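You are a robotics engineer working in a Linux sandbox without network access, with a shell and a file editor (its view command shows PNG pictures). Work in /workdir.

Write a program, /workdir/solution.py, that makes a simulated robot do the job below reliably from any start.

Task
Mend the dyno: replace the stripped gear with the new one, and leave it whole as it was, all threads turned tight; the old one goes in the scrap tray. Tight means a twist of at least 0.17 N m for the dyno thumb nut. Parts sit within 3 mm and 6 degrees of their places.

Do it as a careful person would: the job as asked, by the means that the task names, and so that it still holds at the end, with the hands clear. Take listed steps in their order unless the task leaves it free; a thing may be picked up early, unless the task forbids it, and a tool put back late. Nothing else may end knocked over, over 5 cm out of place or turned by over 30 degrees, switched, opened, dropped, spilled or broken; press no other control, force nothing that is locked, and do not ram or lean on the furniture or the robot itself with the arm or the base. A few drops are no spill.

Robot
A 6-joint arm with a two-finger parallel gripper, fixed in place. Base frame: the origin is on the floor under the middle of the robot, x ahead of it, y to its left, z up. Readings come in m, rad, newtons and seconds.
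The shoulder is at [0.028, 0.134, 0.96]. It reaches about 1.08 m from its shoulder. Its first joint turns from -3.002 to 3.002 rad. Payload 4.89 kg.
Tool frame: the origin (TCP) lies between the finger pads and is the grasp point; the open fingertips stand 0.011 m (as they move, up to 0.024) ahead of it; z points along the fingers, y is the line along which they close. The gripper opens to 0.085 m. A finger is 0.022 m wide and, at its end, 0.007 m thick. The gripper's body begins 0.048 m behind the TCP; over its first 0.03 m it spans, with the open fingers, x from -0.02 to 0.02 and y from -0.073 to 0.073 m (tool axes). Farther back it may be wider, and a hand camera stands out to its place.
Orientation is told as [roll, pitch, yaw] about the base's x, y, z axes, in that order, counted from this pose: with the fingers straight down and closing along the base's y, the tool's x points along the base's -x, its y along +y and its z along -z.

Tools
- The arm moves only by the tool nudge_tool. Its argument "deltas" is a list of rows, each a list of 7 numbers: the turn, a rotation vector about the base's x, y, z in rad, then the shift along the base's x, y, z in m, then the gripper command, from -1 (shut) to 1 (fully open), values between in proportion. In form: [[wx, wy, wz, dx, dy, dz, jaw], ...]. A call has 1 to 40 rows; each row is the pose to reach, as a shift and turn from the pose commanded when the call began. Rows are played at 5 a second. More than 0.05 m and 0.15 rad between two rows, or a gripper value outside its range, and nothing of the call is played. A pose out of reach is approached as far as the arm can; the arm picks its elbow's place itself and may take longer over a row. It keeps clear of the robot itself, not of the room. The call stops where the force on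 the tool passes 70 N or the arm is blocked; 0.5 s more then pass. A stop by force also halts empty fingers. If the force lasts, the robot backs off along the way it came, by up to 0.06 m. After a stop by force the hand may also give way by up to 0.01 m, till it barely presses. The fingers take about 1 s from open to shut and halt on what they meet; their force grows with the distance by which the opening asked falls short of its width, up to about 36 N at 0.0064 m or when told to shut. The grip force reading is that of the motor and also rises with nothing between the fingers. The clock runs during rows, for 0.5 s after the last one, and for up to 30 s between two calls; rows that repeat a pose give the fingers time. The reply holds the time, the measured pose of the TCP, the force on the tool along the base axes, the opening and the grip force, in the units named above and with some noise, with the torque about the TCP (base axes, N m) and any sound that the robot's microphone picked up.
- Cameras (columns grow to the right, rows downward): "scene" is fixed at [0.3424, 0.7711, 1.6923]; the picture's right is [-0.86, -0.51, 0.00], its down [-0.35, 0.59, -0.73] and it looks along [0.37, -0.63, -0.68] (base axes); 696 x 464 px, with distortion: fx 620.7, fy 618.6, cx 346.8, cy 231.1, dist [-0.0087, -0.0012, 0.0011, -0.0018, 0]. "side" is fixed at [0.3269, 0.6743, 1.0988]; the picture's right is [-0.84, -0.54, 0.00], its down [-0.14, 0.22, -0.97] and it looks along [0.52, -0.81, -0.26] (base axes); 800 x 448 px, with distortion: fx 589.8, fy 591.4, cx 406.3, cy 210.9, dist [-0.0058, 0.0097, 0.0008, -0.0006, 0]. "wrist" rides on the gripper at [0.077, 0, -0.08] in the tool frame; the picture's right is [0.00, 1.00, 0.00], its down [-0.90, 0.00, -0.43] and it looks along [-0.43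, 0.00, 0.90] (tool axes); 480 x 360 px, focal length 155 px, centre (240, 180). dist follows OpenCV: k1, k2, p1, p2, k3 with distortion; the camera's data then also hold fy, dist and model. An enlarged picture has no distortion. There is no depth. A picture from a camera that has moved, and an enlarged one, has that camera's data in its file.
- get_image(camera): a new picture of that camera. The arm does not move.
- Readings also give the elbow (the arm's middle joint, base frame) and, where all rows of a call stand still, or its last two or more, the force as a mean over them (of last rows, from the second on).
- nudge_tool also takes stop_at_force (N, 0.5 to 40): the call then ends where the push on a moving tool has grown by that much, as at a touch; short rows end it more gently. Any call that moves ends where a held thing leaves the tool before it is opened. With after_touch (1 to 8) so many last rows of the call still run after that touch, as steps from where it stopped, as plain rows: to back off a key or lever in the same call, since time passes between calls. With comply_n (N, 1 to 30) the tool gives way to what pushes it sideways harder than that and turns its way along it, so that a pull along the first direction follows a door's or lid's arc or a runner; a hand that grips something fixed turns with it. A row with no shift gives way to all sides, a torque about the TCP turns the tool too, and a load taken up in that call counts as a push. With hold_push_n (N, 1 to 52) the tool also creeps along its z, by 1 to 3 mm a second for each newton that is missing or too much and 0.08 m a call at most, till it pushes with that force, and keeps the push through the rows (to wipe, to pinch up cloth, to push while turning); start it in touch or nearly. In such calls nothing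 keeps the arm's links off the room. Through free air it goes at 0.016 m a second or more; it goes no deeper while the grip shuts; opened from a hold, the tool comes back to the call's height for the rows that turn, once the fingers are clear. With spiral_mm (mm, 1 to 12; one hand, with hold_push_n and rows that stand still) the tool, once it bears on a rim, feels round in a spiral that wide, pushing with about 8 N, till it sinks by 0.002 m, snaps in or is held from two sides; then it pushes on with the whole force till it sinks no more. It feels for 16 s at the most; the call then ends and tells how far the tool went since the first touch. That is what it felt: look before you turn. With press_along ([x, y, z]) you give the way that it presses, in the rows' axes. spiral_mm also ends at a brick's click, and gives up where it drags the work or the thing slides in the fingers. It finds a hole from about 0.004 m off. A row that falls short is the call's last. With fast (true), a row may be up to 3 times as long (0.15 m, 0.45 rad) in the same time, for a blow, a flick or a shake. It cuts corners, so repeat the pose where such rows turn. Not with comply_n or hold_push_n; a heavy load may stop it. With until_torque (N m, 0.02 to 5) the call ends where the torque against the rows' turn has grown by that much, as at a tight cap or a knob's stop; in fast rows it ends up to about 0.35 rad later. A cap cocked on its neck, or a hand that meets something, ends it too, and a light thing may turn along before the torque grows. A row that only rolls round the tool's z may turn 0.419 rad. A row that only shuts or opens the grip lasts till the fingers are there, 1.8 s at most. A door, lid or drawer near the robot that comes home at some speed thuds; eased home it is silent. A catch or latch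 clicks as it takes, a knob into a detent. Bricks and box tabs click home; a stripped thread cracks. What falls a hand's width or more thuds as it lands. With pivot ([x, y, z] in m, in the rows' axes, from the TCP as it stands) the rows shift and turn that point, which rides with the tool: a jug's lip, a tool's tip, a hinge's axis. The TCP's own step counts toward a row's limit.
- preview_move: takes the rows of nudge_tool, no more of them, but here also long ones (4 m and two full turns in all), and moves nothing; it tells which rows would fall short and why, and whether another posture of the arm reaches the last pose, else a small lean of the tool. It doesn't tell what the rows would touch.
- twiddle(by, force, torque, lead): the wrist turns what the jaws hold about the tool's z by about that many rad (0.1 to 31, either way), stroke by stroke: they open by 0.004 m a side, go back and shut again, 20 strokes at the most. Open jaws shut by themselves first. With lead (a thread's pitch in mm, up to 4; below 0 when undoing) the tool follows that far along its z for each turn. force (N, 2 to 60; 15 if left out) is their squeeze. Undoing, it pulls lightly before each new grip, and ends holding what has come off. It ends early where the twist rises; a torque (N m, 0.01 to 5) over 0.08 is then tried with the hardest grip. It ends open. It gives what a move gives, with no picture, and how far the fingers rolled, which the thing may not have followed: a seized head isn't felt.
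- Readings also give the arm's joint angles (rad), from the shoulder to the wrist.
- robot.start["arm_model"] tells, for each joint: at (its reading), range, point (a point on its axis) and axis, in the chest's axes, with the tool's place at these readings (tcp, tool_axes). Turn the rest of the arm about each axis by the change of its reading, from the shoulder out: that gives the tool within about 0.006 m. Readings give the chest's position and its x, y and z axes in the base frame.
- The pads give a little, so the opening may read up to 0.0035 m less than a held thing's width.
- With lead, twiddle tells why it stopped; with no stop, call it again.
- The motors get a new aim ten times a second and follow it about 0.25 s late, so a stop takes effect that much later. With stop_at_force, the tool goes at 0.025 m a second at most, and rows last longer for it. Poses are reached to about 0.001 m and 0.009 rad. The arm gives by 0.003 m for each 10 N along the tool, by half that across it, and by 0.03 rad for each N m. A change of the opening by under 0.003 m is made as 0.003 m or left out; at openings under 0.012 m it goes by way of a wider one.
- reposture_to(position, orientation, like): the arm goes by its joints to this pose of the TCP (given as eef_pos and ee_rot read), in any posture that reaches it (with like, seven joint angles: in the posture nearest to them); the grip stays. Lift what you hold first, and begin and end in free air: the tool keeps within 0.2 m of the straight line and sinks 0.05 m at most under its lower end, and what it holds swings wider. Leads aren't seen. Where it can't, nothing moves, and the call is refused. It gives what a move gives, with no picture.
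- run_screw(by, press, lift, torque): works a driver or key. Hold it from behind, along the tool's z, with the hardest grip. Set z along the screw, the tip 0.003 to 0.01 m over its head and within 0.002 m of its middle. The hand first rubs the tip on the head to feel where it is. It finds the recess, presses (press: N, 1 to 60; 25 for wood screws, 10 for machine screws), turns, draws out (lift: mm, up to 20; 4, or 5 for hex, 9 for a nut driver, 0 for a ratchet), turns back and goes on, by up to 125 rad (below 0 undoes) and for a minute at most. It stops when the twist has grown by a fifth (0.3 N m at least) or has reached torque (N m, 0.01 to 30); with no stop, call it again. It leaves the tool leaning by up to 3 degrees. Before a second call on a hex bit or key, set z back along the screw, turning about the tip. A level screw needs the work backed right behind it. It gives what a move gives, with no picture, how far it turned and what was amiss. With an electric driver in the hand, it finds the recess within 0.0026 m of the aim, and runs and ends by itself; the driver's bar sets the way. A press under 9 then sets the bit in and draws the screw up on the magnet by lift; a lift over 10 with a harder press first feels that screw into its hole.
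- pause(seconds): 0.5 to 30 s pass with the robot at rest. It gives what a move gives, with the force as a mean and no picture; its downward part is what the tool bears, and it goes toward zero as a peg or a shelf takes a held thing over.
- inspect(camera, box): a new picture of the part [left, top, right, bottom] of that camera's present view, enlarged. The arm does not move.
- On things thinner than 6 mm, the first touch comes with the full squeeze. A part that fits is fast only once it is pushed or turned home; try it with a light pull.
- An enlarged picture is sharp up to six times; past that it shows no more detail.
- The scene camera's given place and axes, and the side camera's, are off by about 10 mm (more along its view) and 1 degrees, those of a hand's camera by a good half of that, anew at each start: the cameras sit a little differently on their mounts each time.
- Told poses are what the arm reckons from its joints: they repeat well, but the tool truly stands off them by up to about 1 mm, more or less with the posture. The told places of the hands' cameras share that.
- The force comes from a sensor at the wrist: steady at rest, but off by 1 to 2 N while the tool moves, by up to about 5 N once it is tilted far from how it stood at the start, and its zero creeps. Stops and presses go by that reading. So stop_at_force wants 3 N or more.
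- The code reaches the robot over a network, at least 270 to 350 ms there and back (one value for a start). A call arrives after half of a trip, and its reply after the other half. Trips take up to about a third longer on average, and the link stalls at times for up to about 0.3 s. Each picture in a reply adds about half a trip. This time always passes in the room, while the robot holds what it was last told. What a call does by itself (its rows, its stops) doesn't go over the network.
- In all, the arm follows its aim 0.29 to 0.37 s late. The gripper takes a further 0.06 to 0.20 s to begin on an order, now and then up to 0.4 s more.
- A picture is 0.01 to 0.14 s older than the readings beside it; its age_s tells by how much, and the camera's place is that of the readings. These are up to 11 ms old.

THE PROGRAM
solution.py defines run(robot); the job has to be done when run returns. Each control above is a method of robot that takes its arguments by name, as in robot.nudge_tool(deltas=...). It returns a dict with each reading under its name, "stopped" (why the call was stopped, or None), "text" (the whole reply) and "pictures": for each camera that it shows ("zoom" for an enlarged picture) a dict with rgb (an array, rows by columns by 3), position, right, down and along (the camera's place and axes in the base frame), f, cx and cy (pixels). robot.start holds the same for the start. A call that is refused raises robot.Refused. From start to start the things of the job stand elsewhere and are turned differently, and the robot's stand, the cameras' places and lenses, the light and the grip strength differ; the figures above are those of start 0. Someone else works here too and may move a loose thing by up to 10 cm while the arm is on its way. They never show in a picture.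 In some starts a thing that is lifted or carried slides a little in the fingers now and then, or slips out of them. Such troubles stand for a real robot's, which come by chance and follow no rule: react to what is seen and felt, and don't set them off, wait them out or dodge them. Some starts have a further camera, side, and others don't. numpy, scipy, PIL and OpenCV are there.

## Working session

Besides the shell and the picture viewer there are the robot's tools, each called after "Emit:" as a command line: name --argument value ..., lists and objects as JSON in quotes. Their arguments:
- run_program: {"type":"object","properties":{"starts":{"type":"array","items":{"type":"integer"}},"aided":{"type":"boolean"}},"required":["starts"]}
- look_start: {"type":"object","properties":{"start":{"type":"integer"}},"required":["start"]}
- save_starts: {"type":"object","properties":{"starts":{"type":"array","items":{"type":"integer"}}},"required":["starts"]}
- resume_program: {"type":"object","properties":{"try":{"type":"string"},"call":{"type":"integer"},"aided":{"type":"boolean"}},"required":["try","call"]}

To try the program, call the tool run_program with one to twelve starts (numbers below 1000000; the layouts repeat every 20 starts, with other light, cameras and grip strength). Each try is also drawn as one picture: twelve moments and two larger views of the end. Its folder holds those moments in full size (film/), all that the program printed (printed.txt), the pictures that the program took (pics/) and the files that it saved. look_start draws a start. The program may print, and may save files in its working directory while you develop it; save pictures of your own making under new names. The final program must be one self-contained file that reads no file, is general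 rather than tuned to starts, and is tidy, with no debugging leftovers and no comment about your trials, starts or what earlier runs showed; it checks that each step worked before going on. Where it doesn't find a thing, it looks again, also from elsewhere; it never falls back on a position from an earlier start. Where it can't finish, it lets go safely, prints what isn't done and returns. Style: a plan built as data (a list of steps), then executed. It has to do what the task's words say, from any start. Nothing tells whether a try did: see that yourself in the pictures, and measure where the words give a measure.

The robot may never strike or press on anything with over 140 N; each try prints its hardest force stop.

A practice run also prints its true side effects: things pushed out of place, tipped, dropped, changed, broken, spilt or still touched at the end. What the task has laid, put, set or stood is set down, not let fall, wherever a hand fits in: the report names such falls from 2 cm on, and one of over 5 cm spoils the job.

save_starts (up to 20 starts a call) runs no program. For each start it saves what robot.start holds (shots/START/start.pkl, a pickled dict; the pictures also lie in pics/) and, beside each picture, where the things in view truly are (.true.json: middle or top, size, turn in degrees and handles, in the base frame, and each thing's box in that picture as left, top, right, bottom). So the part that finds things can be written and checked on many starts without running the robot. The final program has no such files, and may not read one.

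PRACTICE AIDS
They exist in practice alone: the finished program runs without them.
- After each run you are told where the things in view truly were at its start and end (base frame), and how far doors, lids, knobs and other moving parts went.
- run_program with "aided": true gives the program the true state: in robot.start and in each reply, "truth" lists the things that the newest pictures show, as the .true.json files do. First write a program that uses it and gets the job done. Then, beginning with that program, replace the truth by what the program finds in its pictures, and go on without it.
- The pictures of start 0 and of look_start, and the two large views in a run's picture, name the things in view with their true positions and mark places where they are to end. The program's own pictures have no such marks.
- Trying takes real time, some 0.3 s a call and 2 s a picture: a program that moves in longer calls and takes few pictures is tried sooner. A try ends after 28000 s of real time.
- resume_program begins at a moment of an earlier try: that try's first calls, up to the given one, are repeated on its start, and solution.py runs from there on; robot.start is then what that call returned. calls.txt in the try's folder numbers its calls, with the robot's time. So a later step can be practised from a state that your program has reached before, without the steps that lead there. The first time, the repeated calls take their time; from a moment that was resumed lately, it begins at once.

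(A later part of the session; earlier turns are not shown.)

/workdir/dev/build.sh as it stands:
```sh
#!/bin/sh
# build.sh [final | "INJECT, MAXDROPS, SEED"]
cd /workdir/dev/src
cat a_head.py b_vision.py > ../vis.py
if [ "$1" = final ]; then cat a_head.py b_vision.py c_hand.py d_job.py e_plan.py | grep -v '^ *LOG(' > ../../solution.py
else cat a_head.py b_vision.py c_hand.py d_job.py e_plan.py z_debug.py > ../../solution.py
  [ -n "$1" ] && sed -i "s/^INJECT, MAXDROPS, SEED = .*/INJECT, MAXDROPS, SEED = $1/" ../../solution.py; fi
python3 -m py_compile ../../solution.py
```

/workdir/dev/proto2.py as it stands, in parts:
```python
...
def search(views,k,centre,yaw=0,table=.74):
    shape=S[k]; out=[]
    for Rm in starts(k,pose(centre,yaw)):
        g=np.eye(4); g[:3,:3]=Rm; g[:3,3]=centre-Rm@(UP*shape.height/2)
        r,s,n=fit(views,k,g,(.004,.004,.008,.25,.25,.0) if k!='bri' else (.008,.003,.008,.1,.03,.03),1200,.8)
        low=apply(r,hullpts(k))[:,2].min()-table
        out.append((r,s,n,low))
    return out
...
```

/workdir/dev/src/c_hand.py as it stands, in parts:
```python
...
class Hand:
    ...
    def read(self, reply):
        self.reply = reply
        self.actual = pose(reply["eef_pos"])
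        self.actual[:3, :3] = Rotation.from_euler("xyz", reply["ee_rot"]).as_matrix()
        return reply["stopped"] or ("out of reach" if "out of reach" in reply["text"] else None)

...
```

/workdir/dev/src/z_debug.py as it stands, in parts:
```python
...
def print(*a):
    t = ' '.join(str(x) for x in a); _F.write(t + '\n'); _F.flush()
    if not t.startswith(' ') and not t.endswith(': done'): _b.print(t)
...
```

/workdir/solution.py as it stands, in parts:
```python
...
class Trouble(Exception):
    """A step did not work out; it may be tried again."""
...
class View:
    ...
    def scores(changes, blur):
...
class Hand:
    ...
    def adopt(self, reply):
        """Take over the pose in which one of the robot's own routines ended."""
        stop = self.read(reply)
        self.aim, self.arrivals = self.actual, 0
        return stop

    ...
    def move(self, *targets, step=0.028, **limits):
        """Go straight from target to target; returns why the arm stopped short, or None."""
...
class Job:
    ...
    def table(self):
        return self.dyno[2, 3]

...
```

Emit:
run_program --starts '[10,13,15,16,17,18,19,3,7,11]' --aided true

```text
start 10: the program ran to its end; ended at 1847 s after 468 calls; force stops 0; side effects: none; picture: runs/023_start10/film.png
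truly, at the start (base frame, m): new gear middle [0.776, 0.233, 0.749], turned -63.0 degrees; brass flywheel middle [0.765, 0.025, 0.792], turned -90.0 degrees; bearing bridge middle [0.765, 0.045, 0.807], turned -90.0 degrees; dyno thumb nut middle [0.765, 0.11, 0.818], turned -90.0 degrees; dyno thumb nut middle [0.765, -0.02, 0.818], turned -90.0 degrees; stripped gear middle [0.765, 0.059, 0.792], turned -90.0 degrees; scrap tray inside top [0.791, -0.276, 0.744], turned -72.0 degrees; dyno leaflet middle [0.916, 0.066, 0.883], turned -91.0 degrees
truly, at the end (base frame, m): new gear middle [0.765, 0.059, 0.792], turned -113.0 degrees; brass flywheel middle [0.765, 0.025, 0.792], turned -90.0 degrees; bearing bridge middle [0.765, 0.045, 0.807], turned -90.0 degrees; dyno thumb nut middle [0.765, 0.11, 0.818], turned -121.0 degrees; dyno thumb nut middle [0.765, -0.02, 0.818], turned -116.0 degrees; stripped gear middle [0.791, -0.276, 0.753], turned -150.0 degrees; scrap tray inside top [0.791, -0.276, 0.744], turned -72.0 degrees; dyno leaflet middle [0.916, 0.066, 0.883], turned -91.0 degrees; scrap tray middle [0.791, -0.276, 0.754], turned -72.0 degrees
take off the second nut: it slipped out of the fingers
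put the stripped gear in the scrap tray: it slipped out of the fingers
fit the new gear: it slipped out of the fingers
The dyno is mended.

start 13: the program ran to its end; ended at 1809 s after 467 calls; force stops 0; side effects: none; picture: runs/023_start13/film.png
truly, at the start (base frame, m): new gear middle [0.599, 0.125, 0.749], turned 141.0 degrees; brass flywheel middle [0.715, 0.075, 0.792], turned -90.0 degrees; bearing bridge middle [0.715, 0.095, 0.807], turned -90.0 degrees; dyno thumb nut middle [0.715, 0.16, 0.818], turned -90.0 degrees; dyno thumb nut middle [0.715, 0.03, 0.818], turned -90.0 degrees; stripped gear middle [0.715, 0.109, 0.792], turned -90.0 degrees; scrap tray inside top [0.768, -0.231, 0.744], turned -102.0 degrees; dyno leaflet middle [0.894, 0.08, 0.883], turned -88.0 degrees
truly, at the end (base frame, m): new gear middle [0.715, 0.109, 0.792], turned 132.0 degrees; brass flywheel middle [0.715, 0.075, 0.792], turned -94.0 degrees; bearing bridge middle [0.715, 0.095, 0.807], turned -90.0 degrees; dyno thumb nut middle [0.715, 0.16, 0.818], turned -1.0 degrees; dyno thumb nut middle [0.715, 0.03, 0.818], turned -115.0 degrees; stripped gear middle [0.769, -0.23, 0.753], turned -90.0 degrees; scrap tray inside top [0.768, -0.231, 0.744], turned -102.0 degrees; dyno leaflet middle [0.894, 0.08, 0.883], turned -88.0 degrees
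take off the first nut: it slipped out of the fingers
fit the new gear: it slipped out of the fingers
fit the new gear: it slipped out of the fingers
fit the new gear: it slipped out of the fingers
fit the flywheel: the fingers missed it
The dyno is mended.

start 15: the program ran to its end; ended at 793 s after 156 calls; force stops 0; side effects: none; picture: runs/023_start15/film.png
truly, at the start (base frame, m): new gear middle [0.627, 0.348, 0.749], turned 49.0 degrees; brass flywheel middle [0.765, 0.175, 0.792], turned -90.0 degrees; bearing bridge middle [0.765, 0.195, 0.807], turned -90.0 degrees; dyno thumb nut middle [0.765, 0.26, 0.818], turned -90.0 degrees; dyno thumb nut middle [0.765, 0.13, 0.818], turned -90.0 degrees; stripped gear middle [0.765, 0.209, 0.792], turned -90.0 degrees; scrap tray inside top [0.711, -0.123, 0.744], turned -62.0 degrees; dyno leaflet middle [0.907, 0.253, 0.883], turned -86.0 degrees
truly, at the end (base frame, m): new gear middle [0.627, 0.348, 0.749], turned 49.0 degrees; brass flywheel middle [0.765, 0.175, 0.792], turned -90.0 degrees; bearing bridge middle [0.672, 0.198, 0.744], turned -96.0 degrees; dyno thumb nut middle [0.614, 0.287, 0.746], turned -90.0 degrees; dyno thumb nut middle [0.624, 0.065, 0.746], turned -90.0 degrees; stripped gear middle [0.765, 0.209, 0.792], turned -90.0 degrees; scrap tray inside top [0.711, -0.123, 0.744], turned -62.0 degrees; dyno leaflet middle [0.907, 0.253, 0.883], turned -86.0 degrees; scrap tray middle [0.711, -0.123, 0.754], turned -62.0 degrees
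take off the bridge: it slipped out of the fingers
take off the bridge: it lies upside down
take off the bridge: it lies upside down
take off the bridge: it lies upside down
take off the bridge: it lies upside down
take off the bridge: it lies upside down
Not done: take off the bridge; take off the flywheel; put the stripped gear in the scrap tray; fit the new gear; fit the flywheel; fit the bridge; put on the first nut; tighten the first nut; put on the second nut; tighten the second nut

start 16: the program ran to its end; ended at 807 s after 160 calls; force stops 0; side effects: none; picture: runs/023_start16/film.png
truly, at the start (base frame, m): new gear middle [0.702, 0.207, 0.749], turned 91.0 degrees; brass flywheel middle [0.765, 0.025, 0.792], turned -90.0 degrees; bearing bridge middle [0.765, 0.045, 0.807], turned -90.0 degrees; dyno thumb nut middle [0.765, 0.11, 0.818], turned -90.0 degrees; dyno thumb nut middle [0.765, -0.02, 0.818], turned -90.0 degrees; stripped gear middle [0.765, 0.059, 0.792], turned -90.0 degrees; scrap tray inside top [0.663, -0.159, 0.744], turned -117.0 degrees; scrap tray middle [0.663, -0.159, 0.754], turned -117.0 degrees
truly, at the end (base frame, m): new gear middle [0.702, 0.207, 0.749], turned 91.0 degrees; brass flywheel middle [0.765, 0.025, 0.792], turned -90.0 degrees; bearing bridge middle [0.705, 0.044, 0.744], turned -90.0 degrees; dyno thumb nut middle [0.625, 0.175, 0.746], turned -90.0 degrees; dyno thumb nut middle [0.609, -0.073, 0.746], turned -90.0 degrees; stripped gear middle [0.765, 0.059, 0.792], turned -90.0 degrees; scrap tray inside top [0.663, -0.159, 0.744], turned -117.0 degrees; scrap tray middle [0.663, -0.159, 0.754], turned -117.0 degrees; dyno leaflet middle [0.958, -0.039, 0.883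], turned -90.0 degrees
take off the bridge: it slipped out of the fingers
take off the bridge: it lies upside down
take off the bridge: it lies upside down
take off the bridge: it lies upside down
take off the bridge: it lies upside down
take off the bridge: it lies upside down
Not done: take off the bridge; take off the flywheel; put the stripped gear in the scrap tray; fit the new gear; fit the flywheel; fit the bridge; put on the first nut; tighten the first nut; put on the second nut; tighten the second nut

start 17: the program ran to its end; ended at 1999 s after 720 calls; force stops 0; side effects: none; picture: runs/023_start17/film.png
truly, at the start (base frame, m): new gear middle [0.707, 0.378, 0.749], turned 13.0 degrees; brass flywheel middle [0.665, 0.175, 0.792], turned -90.0 degrees; bearing bridge middle [0.665, 0.195, 0.807], turned -90.0 degrees; dyno thumb nut middle [0.665, 0.26, 0.818], turned -90.0 degrees; dyno thumb nut middle [0.665, 0.13, 0.818], turned -90.0 degrees; stripped gear middle [0.665, 0.209, 0.792], turned -90.0 degrees; scrap tray inside top [0.684, -0.022, 0.744], turned -57.0 degrees; dyno leaflet middle [0.861, 0.19, 0.883], turned -90.0 degrees
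truly, at the end (base frame, m): new gear middle [0.665, 0.209, 0.792], turned 13.0 degrees; brass flywheel middle [0.521, 0.39, 0.764], turned -147.0 degrees; bearing bridge middle [0.618, 0.39, 0.744], turned -90.0 degrees; dyno thumb nut middle [0.525, 0.325, 0.746], turned -90.0 degrees; dyno thumb nut middle [0.524, 0.065, 0.746], turned -90.0 degrees; stripped gear middle [0.685, -0.021, 0.753], turned -90.0 degrees; scrap tray inside top [0.684, -0.022, 0.744], turned -57.0 degrees; dyno leaflet middle [0.861, 0.19, 0.883], turned -90.0 degrees; scrap tray middle [0.684, -0.022, 0.754], turned -57.0 degrees
take off the bridge: it slipped out of the fingers
fit the flywheel: it slipped out of the fingers
fit the flywheel: the flywheel is not to be seen
fit the flywheel: the flywheel is not to be seen
fit the flywheel: the flywheel is not to be seen
fit the flywheel: the flywheel is not to be seen
fit the flywheel: the flywheel is not to be seen
Not done: fit the flywheel; fit the bridge; put on the first nut; tighten the first nut; put on the second nut; tighten the second nut

start 18: the program ran to its end; ended at 1932 s after 628 calls; force stops 0; side effects: dyno idler worn on the floor; dyno idler worn was dropped, not set down; picture: runs/023_start18/film.png
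truly, at the start (base frame, m): new gear middle [0.821, 0.235, 0.749], turned -6.0 degrees; brass flywheel middle [0.815, -0.025, 0.792], turned -90.0 degrees; bearing bridge middle [0.815, -0.005, 0.807], turned -90.0 degrees; dyno thumb nut middle [0.815, 0.06, 0.818], turned -90.0 degrees; dyno thumb nut middle [0.815, -0.07, 0.818], turned -90.0 degrees; stripped gear middle [0.815, 0.009, 0.792], turned -90.0 degrees; scrap tray inside top [0.809, -0.318, 0.744], turned -128.0 degrees
truly, at the end (base frame, m): new gear middle [0.821, 0.235, 0.749], turned -6.0 degrees; brass flywheel middle [0.672, 0.187, 0.749], turned -90.0 degrees; bearing bridge middle [0.759, 0.19, 0.744], turned -90.0 degrees; dyno thumb nut middle [0.675, 0.125, 0.746], turned -91.0 degrees; dyno thumb nut middle [0.676, -0.135, 0.746], turned -90.0 degrees; stripped gear middle [0.413, -0.035, 0.009], turned -110.0 degrees; scrap tray inside top [0.809, -0.318, 0.744], turned -128.0 degrees; dyno leaflet middle [1.012, 0.01, 0.883], turned -89.0 degrees; scrap tray middle [0.809, -0.318, 0.754], turned -128.0 degrees
take off the bridge: it slipped out of the fingers
put the stripped gear in the scrap tray: it slipped out of the fingers
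put the stripped gear in the scrap tray: the stripped gear is not to be seen
put the stripped gear in the scrap tray: the hand did not get through (out of reach)
put the stripped gear in the scrap tray: the hand did not get through (out of reach)
put the stripped gear in the scrap tray: the hand did not get through (out of reach)
put the stripped gear in the scrap tray: the hand did not get through (out of reach)
Not done: put the stripped gear in the scrap tray; fit the new gear; fit the flywheel; fit the bridge; put on the first nut; tighten the first nut; put on the second nut; tighten the second nut

start 19: the program ran to its end; ended at 1907 s after 663 calls; force stops 0; side effects: none; picture: runs/023_start19/film.png
truly, at the start (base frame, m): new gear middle [0.667, 0.3, 0.749], turned 10.0 degrees; brass flywheel middle [0.665, 0.125, 0.792], turned -90.0 degrees; bearing bridge middle [0.665, 0.145, 0.807], turned -90.0 degrees; dyno thumb nut middle [0.665, 0.21, 0.818], turned -90.0 degrees; dyno thumb nut middle [0.665, 0.08, 0.818], turned -90.0 degrees; stripped gear middle [0.665, 0.159, 0.792], turned -90.0 degrees; scrap tray inside top [0.613, -0.048, 0.744], turned -131.0 degrees; scrap tray middle [0.613, -0.048, 0.754], turned -131.0 degrees; dyno leaflet middle [0.822, 0.182, 0.883], turned -85.0 degrees
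truly, at the end (base frame, m): new gear middle [0.667, 0.3, 0.749], turned 10.0 degrees; brass flywheel middle [0.66, 0.373, 0.764], turned -179.0 degrees; bearing bridge middle [0.605, 0.337, 0.744], turned -90.0 degrees; dyno thumb nut middle [0.525, 0.275, 0.746], turned -91.0 degrees; dyno thumb nut middle [0.525, 0.015, 0.746], turned -91.0 degrees; stripped gear middle [0.665, 0.159, 0.792], turned -90.0 degrees; scrap tray inside top [0.613, -0.048, 0.744], turned -131.0 degrees; dyno leaflet middle [0.822, 0.182, 0.883], turned -85.0 degrees; scrap tray middle [0.613, -0.048, 0.754], turned -131.0 degrees
take off the bridge: it slipped out of the fingers
take off the flywheel: it slipped out of the fingers
take off the flywheel: the flywheel is not to be seen
take off the flywheel: the flywheel is not to be seen
take off the flywheel: the flywheel is not to be seen
take off the flywheel: the flywheel is not to be seen
take off the flywheel: the flywheel is not to be seen
Not done: take off the flywheel; put the stripped gear in the scrap tray; fit the new gear; fit the flywheel; fit the bridge; put on the first nut; tighten the first nut; put on the second nut; tighten the second nut

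start 3: the program ran to its end; ended at 1144 s after 327 calls; force stops 0; side effects: none; picture: runs/023_start3/film.png
truly, at the start (base frame, m): new gear middle [0.7, 0.233, 0.749], turned -179.0 degrees; brass flywheel middle [0.815, 0.125, 0.792], turned -90.0 degrees; bearing bridge middle [0.815, 0.145, 0.807], turned -90.0 degrees; dyno thumb nut middle [0.815, 0.21, 0.818], turned -90.0 degrees; dyno thumb nut middle [0.815, 0.08, 0.818], turned -90.0 degrees; stripped gear middle [0.815, 0.159, 0.792], turned -90.0 degrees; scrap tray inside top [0.777, -0.056, 0.744], turned -130.0 degrees
truly, at the end (base frame, m): new gear middle [0.815, 0.159, 0.792], turned 165.0 degrees; brass flywheel middle [0.676, 0.352, 0.764], turned 165.0 degrees; bearing bridge middle [0.768, 0.339, 0.744], turned -90.0 degrees; dyno thumb nut middle [0.667, 0.285, 0.746], turned -90.0 degrees; dyno thumb nut middle [0.675, 0.016, 0.746], turned -91.0 degrees; stripped gear middle [0.777, -0.055, 0.753], turned -90.0 degrees; scrap tray inside top [0.777, -0.056, 0.744], turned -130.0 degrees; scrap tray middle [0.777, -0.056, 0.754], turned -130.0 degrees; dyno leaflet middle [1.008, 0.088, 0.883], turned -89.0 degrees
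take off the bridge: it slipped out of the fingers
fit the flywheel: it slipped out of the fingers
fit the flywheel: it slipped out of the fingers
fit the flywheel: the hand did not get through (out of reach)
fit the flywheel: the hand did not get through (out of reach)
fit the flywheel: the hand did not get through (out of reach)
fit the flywheel: the hand did not get through (out of reach)
Not done: fit the flywheel; fit the bridge; put on the first nut; tighten the first nut; put on the second nut; tighten the second nut

start 7: the program ran to its end; ended at 1893 s after 502 calls; force stops 0; side effects: none; picture: runs/023_start7/film.png
truly, at the start (base frame, m): new gear middle [0.814, -0.033, 0.749], turned 155.0 degrees; brass flywheel middle [0.815, 0.075, 0.792], turned -90.0 degrees; bearing bridge middle [0.815, 0.095, 0.807], turned -90.0 degrees; dyno thumb nut middle [0.815, 0.16, 0.818], turned -90.0 degrees; dyno thumb nut middle [0.815, 0.03, 0.818], turned -90.0 degrees; stripped gear middle [0.815, 0.109, 0.792], turned -90.0 degrees; scrap tray inside top [0.785, -0.16, 0.744], turned -65.0 degrees
truly, at the end (base frame, m): new gear middle [0.815, 0.109, 0.792], turned 180.0 degrees; brass flywheel middle [0.815, 0.075, 0.792], turned -90.0 degrees; bearing bridge middle [0.815, 0.095, 0.807], turned -90.0 degrees; dyno thumb nut middle [0.815, 0.16, 0.818], turned -118.0 degrees; dyno thumb nut middle [0.815, 0.03, 0.818], turned -116.0 degrees; stripped gear middle [0.787, -0.16, 0.753], turned -91.0 degrees; scrap tray inside top [0.785, -0.16, 0.744], turned -65.0 degrees; dyno leaflet middle [0.966, 0.137, 0.883], turned -86.0 degrees; scrap tray middle [0.785, -0.16, 0.754], turned -65.0 degrees
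put the stripped gear in the scrap tray: it slipped out of the fingers
fit the new gear: it slipped out of the fingers
fit the new gear: it slipped out of the fingers
fit the new gear: it slipped out of the fingers
fit the new gear: it slipped out of the fingers
The dyno is mended.

start 11: the program ran to its end; ended at 1864 s after 486 calls; force stops 0; side effects: none; picture: runs/023_start11/film.png
truly, at the start (base frame, m): new gear middle [0.646, 0.258, 0.749], turned 65.0 degrees; brass flywheel middle [0.715, 0.075, 0.792], turned -90.0 degrees; bearing bridge middle [0.715, 0.095, 0.807], turned -90.0 degrees; dyno thumb nut middle [0.715, 0.16, 0.818], turned -90.0 degrees; dyno thumb nut middle [0.715, 0.03, 0.818], turned -90.0 degrees; stripped gear middle [0.715, 0.109, 0.792], turned -90.0 degrees; scrap tray inside top [0.648, -0.206, 0.744], turned -114.0 degrees; dyno leaflet middle [0.893, 0.01, 0.883], turned -86.0 degrees
truly, at the end (base frame, m): new gear middle [0.715, 0.109, 0.792], turned 61.0 degrees; brass flywheel middle [0.715, 0.075, 0.792], turned -90.0 degrees; bearing bridge middle [0.715, 0.095, 0.807], turned -90.0 degrees; dyno thumb nut middle [0.715, 0.16, 0.818], turned -120.0 degrees; dyno thumb nut middle [0.715, 0.03, 0.818], turned -93.0 degrees; stripped gear middle [0.65, -0.206, 0.753], turned -104.0 degrees; scrap tray inside top [0.648, -0.206, 0.744], turned -114.0 degrees; dyno leaflet middle [0.893, 0.01, 0.883], turned -86.0 degrees; scrap tray middle [0.648, -0.206, 0.754], turned -114.0 degrees
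take off the second nut: it slipped out of the fingers
take off the flywheel: it slipped out of the fingers
put the stripped gear in the scrap tray: it slipped out of the fingers
fit the new gear: it slipped out of the fingers
fit the flywheel: it slipped out of the fingers
The dyno is mended.
```

```bash
cd /workdir; for s in 15 16 17 18 19 3; do python3 dev/sum.py 023_start$s | cut -c1-900; grep inject runs/023_start$s/dbg.txt; done
```

```text
023_start15 35:whi.33/0 laid-0.5 laid-1.7 inject !![take off the bridge: it slipped out of the fingers] 102:blu.53/177 T(5mm,180) !![take off the bridge: it lies upside down] 115:blu.52/179 T(4mm,180) !![take off the bridge: it lies upside down] 128:blu.48/179 T(4mm,180) !![take off the bridge: it lies upside down] 141:blu.52/179 T(5mm,180) !![take off the bridge: it lies upside down] 154:blu.49/178 T(5mm,180) !![take off the bridge: it lies upside down] !![Not done: take off the bridge; take off the flywheel; put the stripped]
    #87 inject [-52.    -0.   119.93]
023_start16 35:whi.39/0 laid-1.5 laid-1.5 inject !![take off the bridge: it slipped out of the fingers] 106:blu.58/179 T(4mm,180) !![take off the bridge: it lies upside down] 119:blu.57/179 T(4mm,180) !![take off the bridge: it lies upside down] 132:blu.58/178 T(5mm,180) !![take off the bridge: it lies upside down] 145:blu.57/179 T(4mm,180) !![take off the bridge: it lies upside down] 158:blu.58/179 T(5mm,180) !![take off the bridge: it lies upside down] !![Not done: take off the bridge; take off the flywheel; put the stripped]
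    #91 inject [-64.67   0.   100.43]
023_start17 35:whi.37/0 laid-0.8 laid-1.5 inject !![take off the bridge: it slipped out of the fingers] 106:blu.76/0 RIGHTNone 120:blu.63/0 bri(-0.3,-24.8|0.87) laid-1.1 laid-1.0 laid-0.9 173:bro.40/2 scr3.0 183:whi.37/0 new(-0.6,-33.3|0.44) new(-0.3,-33.1|0.40) gap26 spiral seat(-0.3,-0.2|0.29) 208:bra.55/0 fly(-0.2,-31.2|0.71) inject !![fit the flywheel: it slipped out of the fingers] seat(0.5,-3.0|0.07) 231:bra.49/178 T(1mm,180) RIGHT0.046 -0.872 -1.114 laid-0.2 254:bra.11/90 T(2mm,90) 263:bra0.0/38 T(431mm,90) 274:bra.09/90 T(2mm,90) 283:bra0.0/60 T(297mm,90) 293:bra0.0/7 T(231mm,90) 304:bra0.0/109 T(103mm,90) 315:bra.00/61 T(293mm,90) 326:bra0.0/119 T(291mm,90) 337:bra0.0/72 T(193mm,90) !![fit the flywheel: the flywheel is not to be seen] 349:bra.11/90 T(1mm,90) 358:bra0.0/43 T(433mm,90) 369:bra.09/90 T(2mm,90) 378:bra.00/118 T(304mm,90) 388:bra.01/62 T(251mm,90) 399:bra0.0/109 T(10
    #91 inject [-77.33   0.    81.07]
    #216 inject [-21.06 -19.82 110.7 ]
023_start18 35:whi.37/0 laid-1.5 laid-1.7 inject !![take off the bridge: it slipped out of the fingers] 106:blu.72/0 RIGHTNone 120:blu.68/0 bri(-0.7,-25.1|0.84) laid-1.3 laid1.9 inject !![put the stripped gear in the scrap tray: it slipped out of the fingers] 172:bro.01/59 T(794mm,180) 181:bro.01/60 T(778mm,180) 191:bro0.0/124 T(874mm,180) 202:bro.03/146 T(1046mm,180) 211:bro0.0/0 T(1025mm,180) 221:bro0.0/64 T(879mm,180) 232:bro.05/145 T(1029mm,180) 243:bro0.0/0 T(795mm,180) 254:bro0.1/0 T(775mm,180) 263:bro0.1/0 T(798mm,180) 274:bro0.1/0 T(799mm,180) 283:bro0.0/0 T(1036mm,180) !![put the stripped gear in the scrap tray: the stripped gear is not to b] 299:bro.02/58 T(799mm,180) 308:bro.01/116 T(773mm,180) 318:bro0.0/124 T(871mm,180) 329:bro.03/143 T(1021mm,180) 338:bro0.0/109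 T(856mm,180) 348:bro0.0/63 T(876mm,180) 359:bro.05/148 T(1029mm,180) 368:bro0.0/0 T(767mm,180) !![put the strippe
    #91 inject [-77.33   0.    80.91]
    #155 inject [-65.    14.   112.77]
023_start19 35:whi.38/0 laid-1.5 laid-1.2 inject !![take off the bridge: it slipped out of the fingers] 106:blu.71/0 RIGHTNone 120:blu.67/0 bri(0.2,-24.5|0.83) laid-1.4 inject !![take off the flywheel: it slipped out of the fingers] 156:bra.48/171 T(0mm,172) RIGHT0.003 -0.873 0.053 laid-0.5 180:bra.16/90 T(2mm,90) 189:bra0.0/88 T(126mm,90) 200:bra.14/90 T(2mm,90) 209:bra0.0/34 T(159mm,90) 219:bra0.0/104 T(182mm,90) 230:bra0.0/72 T(108mm,90) 241:bra0.0/135 T(83mm,90) 252:bra.13/90 T(2mm,90) 261:bra0.0/143 T(225mm,90) 272:bra0.0/105 T(78mm,90) !![take off the flywheel: the flywheel is not to be seen] 286:bra.16/90 T(2mm,90) 295:bra0.0/92 T(138mm,90) 306:bra.13/90 T(2mm,90) 315:bra0.0/30 T(164mm,90) 325:bra0.0/105 T(173mm,90) 336:bra0.0/104 T(102mm,90) 347:bra0.0/141 T(164mm,90) 360:bra0.0/107 T(77mm,90) !![take off the flywheel: the flywheel is not to be seen] 374:bra.15/90 T(2mm,90) 383:b
    #91 inject [-77.33   0.    81.42]
    #141 inject [-42.33 -20.   111.43]
023_start3 35:whi.33/0 laid-2.9 laid-1.4 inject !![take off the bridge: it slipped out of the fingers] 106:blu.68/0 RIGHTNone 120:blu.62/0 bri(-0.1,-25.3|0.81) laid-1.3 laid-0.7 laid-1.3 173:bro.34/1 scr3.1 183:whi.34/0 new(-0.1,-32.7|0.35) new(-0.5,-32.5|0.27) gap0 seat(-0.2,0.2|0.29) 207:bra.49/0 fly(0.3,-31.9|0.64) inject !![fit the flywheel: it slipped out of the fingers] seat(0.9,-0.3|0.07) 230:bra.53/0 fly(0.2,-32.1|0.64) inject !![fit the flywheel: it slipped out of the fingers] seat(1.0,-0.3|0.08) 253:bra.46/179 T(2mm,180) RIGHT-0.005 0.873 1.412 laid-0.7 276:bra.13/90 T(2mm,90) !![fit the flywheel: the hand did not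 get through (out of reach)] 291:bra.13/90 T(2mm,90) !![fit the flywheel: the hand did not get through (out of reach)] 306:bra.13/90 T(2mm,90) !![fit the flywheel: the hand did not get through (out of reach)] 321:bra.13/90 T(2mm,90) !![fit the flywheel: the hand did no
    #91 inject [-77.33   0.    81.17]
    #215 inject [-63.5  -20.33 111.4 ]
    #238 inject [-21.4 -20.2 111.6]
```

```bash
cd /workdir; for s in 10 13 7 11; do python3 dev/sum.py 023_start$s | sed 's/laid-[0-9.]* //g; s/seat([^)]*) //g; s/[a-z]\{3\}([-0-9.,|]*) //g; s/: it slipped out of the fingers/ SLIP/g' | cut -c1-1100; done
```

```text
023_start10 35:whi.35/0 inject !![take off the second nut SLIP] 94:red.45/0 RIGHT0.000 -0.349 -0.000 117:red.45/0 inject !![put the stripped gear in the scrap tray SLIP] 181:bro.31/40 T(1mm,42) scr41. 191:bro.29/40 T(1mm,42) RIGHT0.056 0.000 -0.009 214:bro.37/0 last.26 241:bro.35/4 scr1.8 251:whi.36/0 inject !![fit the new gear SLIP] 274:whi.36/3 RIGHT0.002 0.000 -1.274 296:whi.37/0 gap0 320:bra.53/0 gap1 344:blu.60/0 gap1 368:red.46/0 gap0 twist 0.300/6 425:red.46/0 gap0 twist 0.280/6 !![The dyno is mended.]
023_start13 35:whi.41/0 inject !![take off the first nut SLIP] 70:red.30/180 T(1mm,180) RIGHT-0.006 -0.873 0.004 93:red.27/89 T(1mm,90) RIGHT0.001 -0.873 0.481 116:red.47/0 205:bro.36/3 scr2.0 215:whi.40/0 inject !![fit the new gear SLIP] 238:whi.40/0 inject !![fit the new gear SLIP] 261:whi.41/0 inject !![fit the new gear SLIP] 284:whi.41/0 gap25 spiral 309:bra.53/0 !![fit the flywheel: the fingers missed it] 328:bra.54/0 gap1 352:blu.69/0 gap-0 376:red.46/0 gap0 twist 0.310/6 428:red.46/0 gap0 twist 0.290/6 !![The dyno is mended.]
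023_start7 35:whi.35/0 inject !![put the stripped gear in the scrap tray SLIP] 134:bro.25/139 T(1mm,142) scr-1. 144:bro.25/140 T(1mm,142) RIGHT0.026 0.349 -0.004 167:bro.38/0 last.27 194:bro.37/2 scr2.8 204:whi.37/0 inject !![fit the new gear SLIP] 227:whi.33/13 T(3mm,17) RIGHT-0.094 0.000 -0.395 250:whi.35/0 inject !![fit the new gear SLIP] 273:whi.37/0 !![fit the new gear SLIP] 294:whi.37/0 inject !![fit the new gear SLIP] 317:whi.37/11 T(2mm,8) RIGHT0.008 0.000 -0.122 340:whi.37/0 gap0 364:bra.53/0 gap1 388:blu.60/0 gap0 412:red.46/0 gap1 twist 0.310/6 462:red.44/0 gap1 twist 0.300/6 !![The dyno is mended.]
023_start11 35:whi.32/0 inject !![take off the second nut SLIP] 94:red.06/60 T(229mm,0) 103:red.09/71 T(350mm,0) 115:red0.0/72 T(185mm,0) 126:red.42/0 inject !![take off the flywheel SLIP] 174:bra.56/0 last.10 187:bra.52/0 inject !![put the stripped gear in the scrap tray SLIP] 227:bro.35/5 scr5.2 237:bro.35/3 RIGHT0.011 0.000 0.874 259:bro.35/0 last.21 286:bro.38/2 scr2.4 296:whi.35/0 inject !![fit the new gear SLIP] 319:whi.35/0 gap-0 343:bra.52/0 !![fit the flywheel SLIP] 367:blu.50/0 gap0 391:red.45/0 gap1 twist 0.300/6 443:red.45/0 gap1 twist 0.320/6 !![The dyno is mended.]
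```

```bash
cd /workdir; cat > dev/slips.py <<'E'
import glob,re,sys,numpy as np
for d in sorted(glob.glob('runs/0*')):
    if d[5:8]<(sys.argv[1] if len(sys.argv)>1 else '017') or d[5:8] in('019','022'): continue
    try: L=open(d+'/log.txt').read().split('\n'); D=open(d+'/dbg.txt').read()
    except: continue
    m=re.search(r'dyno <(\S+) (\S+) (\S+)\|',D)
    if not m: continue
    o=np.array([float(x) for x in m.groups()])
    P=lambda l:np.array(eval(re.search(r'-> p(\[.*?\])',l)[1]))*1e3-o
    for i,l in enumerate(L):
        if 'left the tool' in l and 'INJECT' not in l:
            pv=[x for x in L[:i] if '-> p' in x][-1]
            n=l.split()[0]
            what=re.search(r'\n([^\n]*slipped[^\n]*)\n    #%s trouble'%n,D)
            print(d[5:],n,re.search(r'nud (\d+)x',l)[1],re.search(r'row \d+',l)[0],'from',P(pv).round(),'at',P(l).round(),what and what[1][:24])
E
python3 dev/slips.py
cat > dev/scores.py <<'E'
import glob,re,sys,collections
R=collections.defaultdict(list);W=collections.defaultdict(list)
for d in sorted(glob.glob('runs/0*')):
    if d[5:8]<'020': continue
    try: D=open(d+'/dbg.txt').read()
    except: continue
    for c,s,l,e in re.findall(r'examine (\w+) <.*?> (\S+) (\S+)\n\s+#\d+ truth (\d+)',D):
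        (R if int(e)<8 else W)[c].append((round(float(s),2),int(float(l))))
for c in R: print(c,'right',len(R[c]),sorted(R[c])[:8],'wrong',len(W[c]),sorted(W[c])[-6:])
E
python3 dev/scores.py
```

```text
017_start3 63 17 row 13 from [ -0. -65. 108.] at [-108.  -90.   63.] take off the second nut:
018_start11 72 6 row 6 from [ 0. -0. 88.] at [ -0.  -0. 106.] take off the bridge: it 
018_start12 87 24 row 4 from [ -0. -20.  98.] at [-31. -20. 112.] take off the flywheel: i
018_start12 100 24 row 24 from [  0. -20.  98.] at [-20. 172.  61.] take off the flywheel: i
018_start12 118 31 row 26 from [ 0. 14. 99.] at [  27. -242.   70.] put the stripped gear in
018_start8 101 29 row 16 from [-0. 14. 99.] at [ -91. -124.   69.] put the stripped gear in
020_start14 86 16 row 16 from [  0.   0. 106.] at [-137.   12.   56.] take off the bridge: it 
020_start14 231 23 row 14 from [-48. 195.  25.] at [-90.  -0.  62.] fit the bridge: it slipp
020_start8 112 30 row 11 from [  0.  14. 100.] at [-90. -29.  70.] put the stripped gear in
020_start8 298 16 row 12 from [-141. -128.   26.] at [-37. -65. 121.] put on the second nut: i
021_start1 117 26 row 14 from [ -0. -20.  98.] at [-90.  88.  69.] take off the flywheel: i
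021_start1 139 16 row 5 from [-90.  30.  32.] at [-90.  63.  70.] take off the flywheel: i
021_start1 275 24 row 8 from [-20. 176.  31.] at [-90. 152.  68.] fit the flywheel: it sli
021_start6 136 24 row 7 from [ -1. -65. 102.] at [-53. -65. 117.] take off the first nut: 
021_start6 178 24 row 6 from [ -0. -65.  97.] at [-45. -65. 120.] take off the first nut: 
021_start6 220 24 row 7 from [  0. -65.  97.] at [-51. -65. 120.] take off the first nut: 
023_start11 352 40 row 19 from [ -0. -20. 108.] at [ -0. -19.  92.] fit the flywheel: it sli
023_start7 281 16 row 8 from [-75.  13.  33.] at [-85.  14.  78.] fit the new gear: it sli
white right 49 [(0.29, 0), (0.3, 0), (0.33, 0), (0.33, 0), (0.33, 0), (0.34, 0), (0.34, 0), (0.34, 0)] wrong 0 []
brown right 36 [(0.25, 139), (0.26, 139), (0.28, 2), (0.29, 40), (0.32, 0), (0.32, 39), (0.35, 0), (0.35, 1)] wrong 43 [(0.04, 38), (0.04, 145), (0.05, 145), (0.05, 146), (0.05, 146), (0.05, 147)]
blue right 33 [(0.46, 19), (0.48, 178), (0.49, 178), (0.51, 0), (0.52, 178), (0.52, 178), (0.53, 0), (0.53, 177)] wrong 0 []
brass right 50 [(0.09, 89), (0.09, 89), (0.1, 89), (0.1, 90), (0.1, 90), (0.1, 90), (0.11, 90), (0.11, 90)] wrong 69 [(0.0, 117), (0.01, 61), (0.01, 61), (0.01, 76), (0.02, 75), (0.02, 75)]
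red right 51 [(0.26, 89), (0.28, 89), (0.29, 1), (0.3, 178), (0.3, 179), (0.3, 179), (0.3, 179), (0.3, 179)] wrong 40 [(0.1, 63), (0.11, 63), (0.11, 115), (0.13, 70), (0.13, 71), (0.14, 70)]
```

```bash
cd /workdir; cat > dev/ed.py <<'E'
def sub(p,a,b):
    p={'A':'a_head','B':'b_vision','H':'c_hand','J':'d_job','P':'e_plan','Z':'z_debug'}[p]; p='/workdir/dev/src/%s.py'%p
    s=open(p).read(); assert s.count(a)==1,(p,a,s.count(a)); open(p,'w').write(s.replace(a,b))
E
python3 - <<'E'
import sys; sys.path.insert(0,'dev')
from ed import sub
sub('H','''        return reply["stopped"] or ("out of reach" if "out of reach" in reply["text"] else None)
''','''        return reply["stopped"]
''')
sub('H','''        """Go straight from target to target; returns why the arm stopped short, or None."""''','''        """Go straight from target to target, as far as the arm reaches; returns why it was stopped, or None."""''')
sub('H','''            if stop and "row's line" in stop:''','''            short = "out of reach" in self.reply["text"]
            if stop and "row's line" in stop:''')
sub('H','''            elif stop:
                self.adopt(self.reply)
            if stop and "left the tool" in stop:
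                raise Trouble("it slipped out of the fingers")
            if stop:
                return stop
''','''            elif stop or short:
                self.adopt(self.reply)
            if stop and "left the tool" in stop:
                raise Trouble("it slipped out of the fingers")
            if stop or short:
                return stop
''')
sub('H','''        stop = self.move(*targets, **options)
        if stop:
            raise Trouble(f"the hand did not get through ({stop})")
''','''        if self.move(*targets, **options):
            raise Trouble("the hand met something on its way")
''')
sub('A','0.0253, 0.0255, 0.14, 0.3,','0.0253, 0.0255, 0.15, 0.3,')
sub('A','0.0138, 0.0328, 0.24, 0.17,','0.0138, 0.0328, 0.2, 0.17,')
sub('A','0.0135, 0.0328, 0.24, 0.11,','0.0135, 0.0328, 0.14, 0.11,')
sub('A','0.0472, 0.0317, 0.3, 0.3,','0.0472, 0.0317, 0.06, 0.3,')
sub('A','0.024, 0.0248, 0.42, 0.42,','0.024, 0.0248, 0.35, 0.42,')
E
dev/build.sh; grep -n "^INJECT" solution.py
```

```text
1234:INJECT, MAXDROPS, SEED = {}, 0, 0
```

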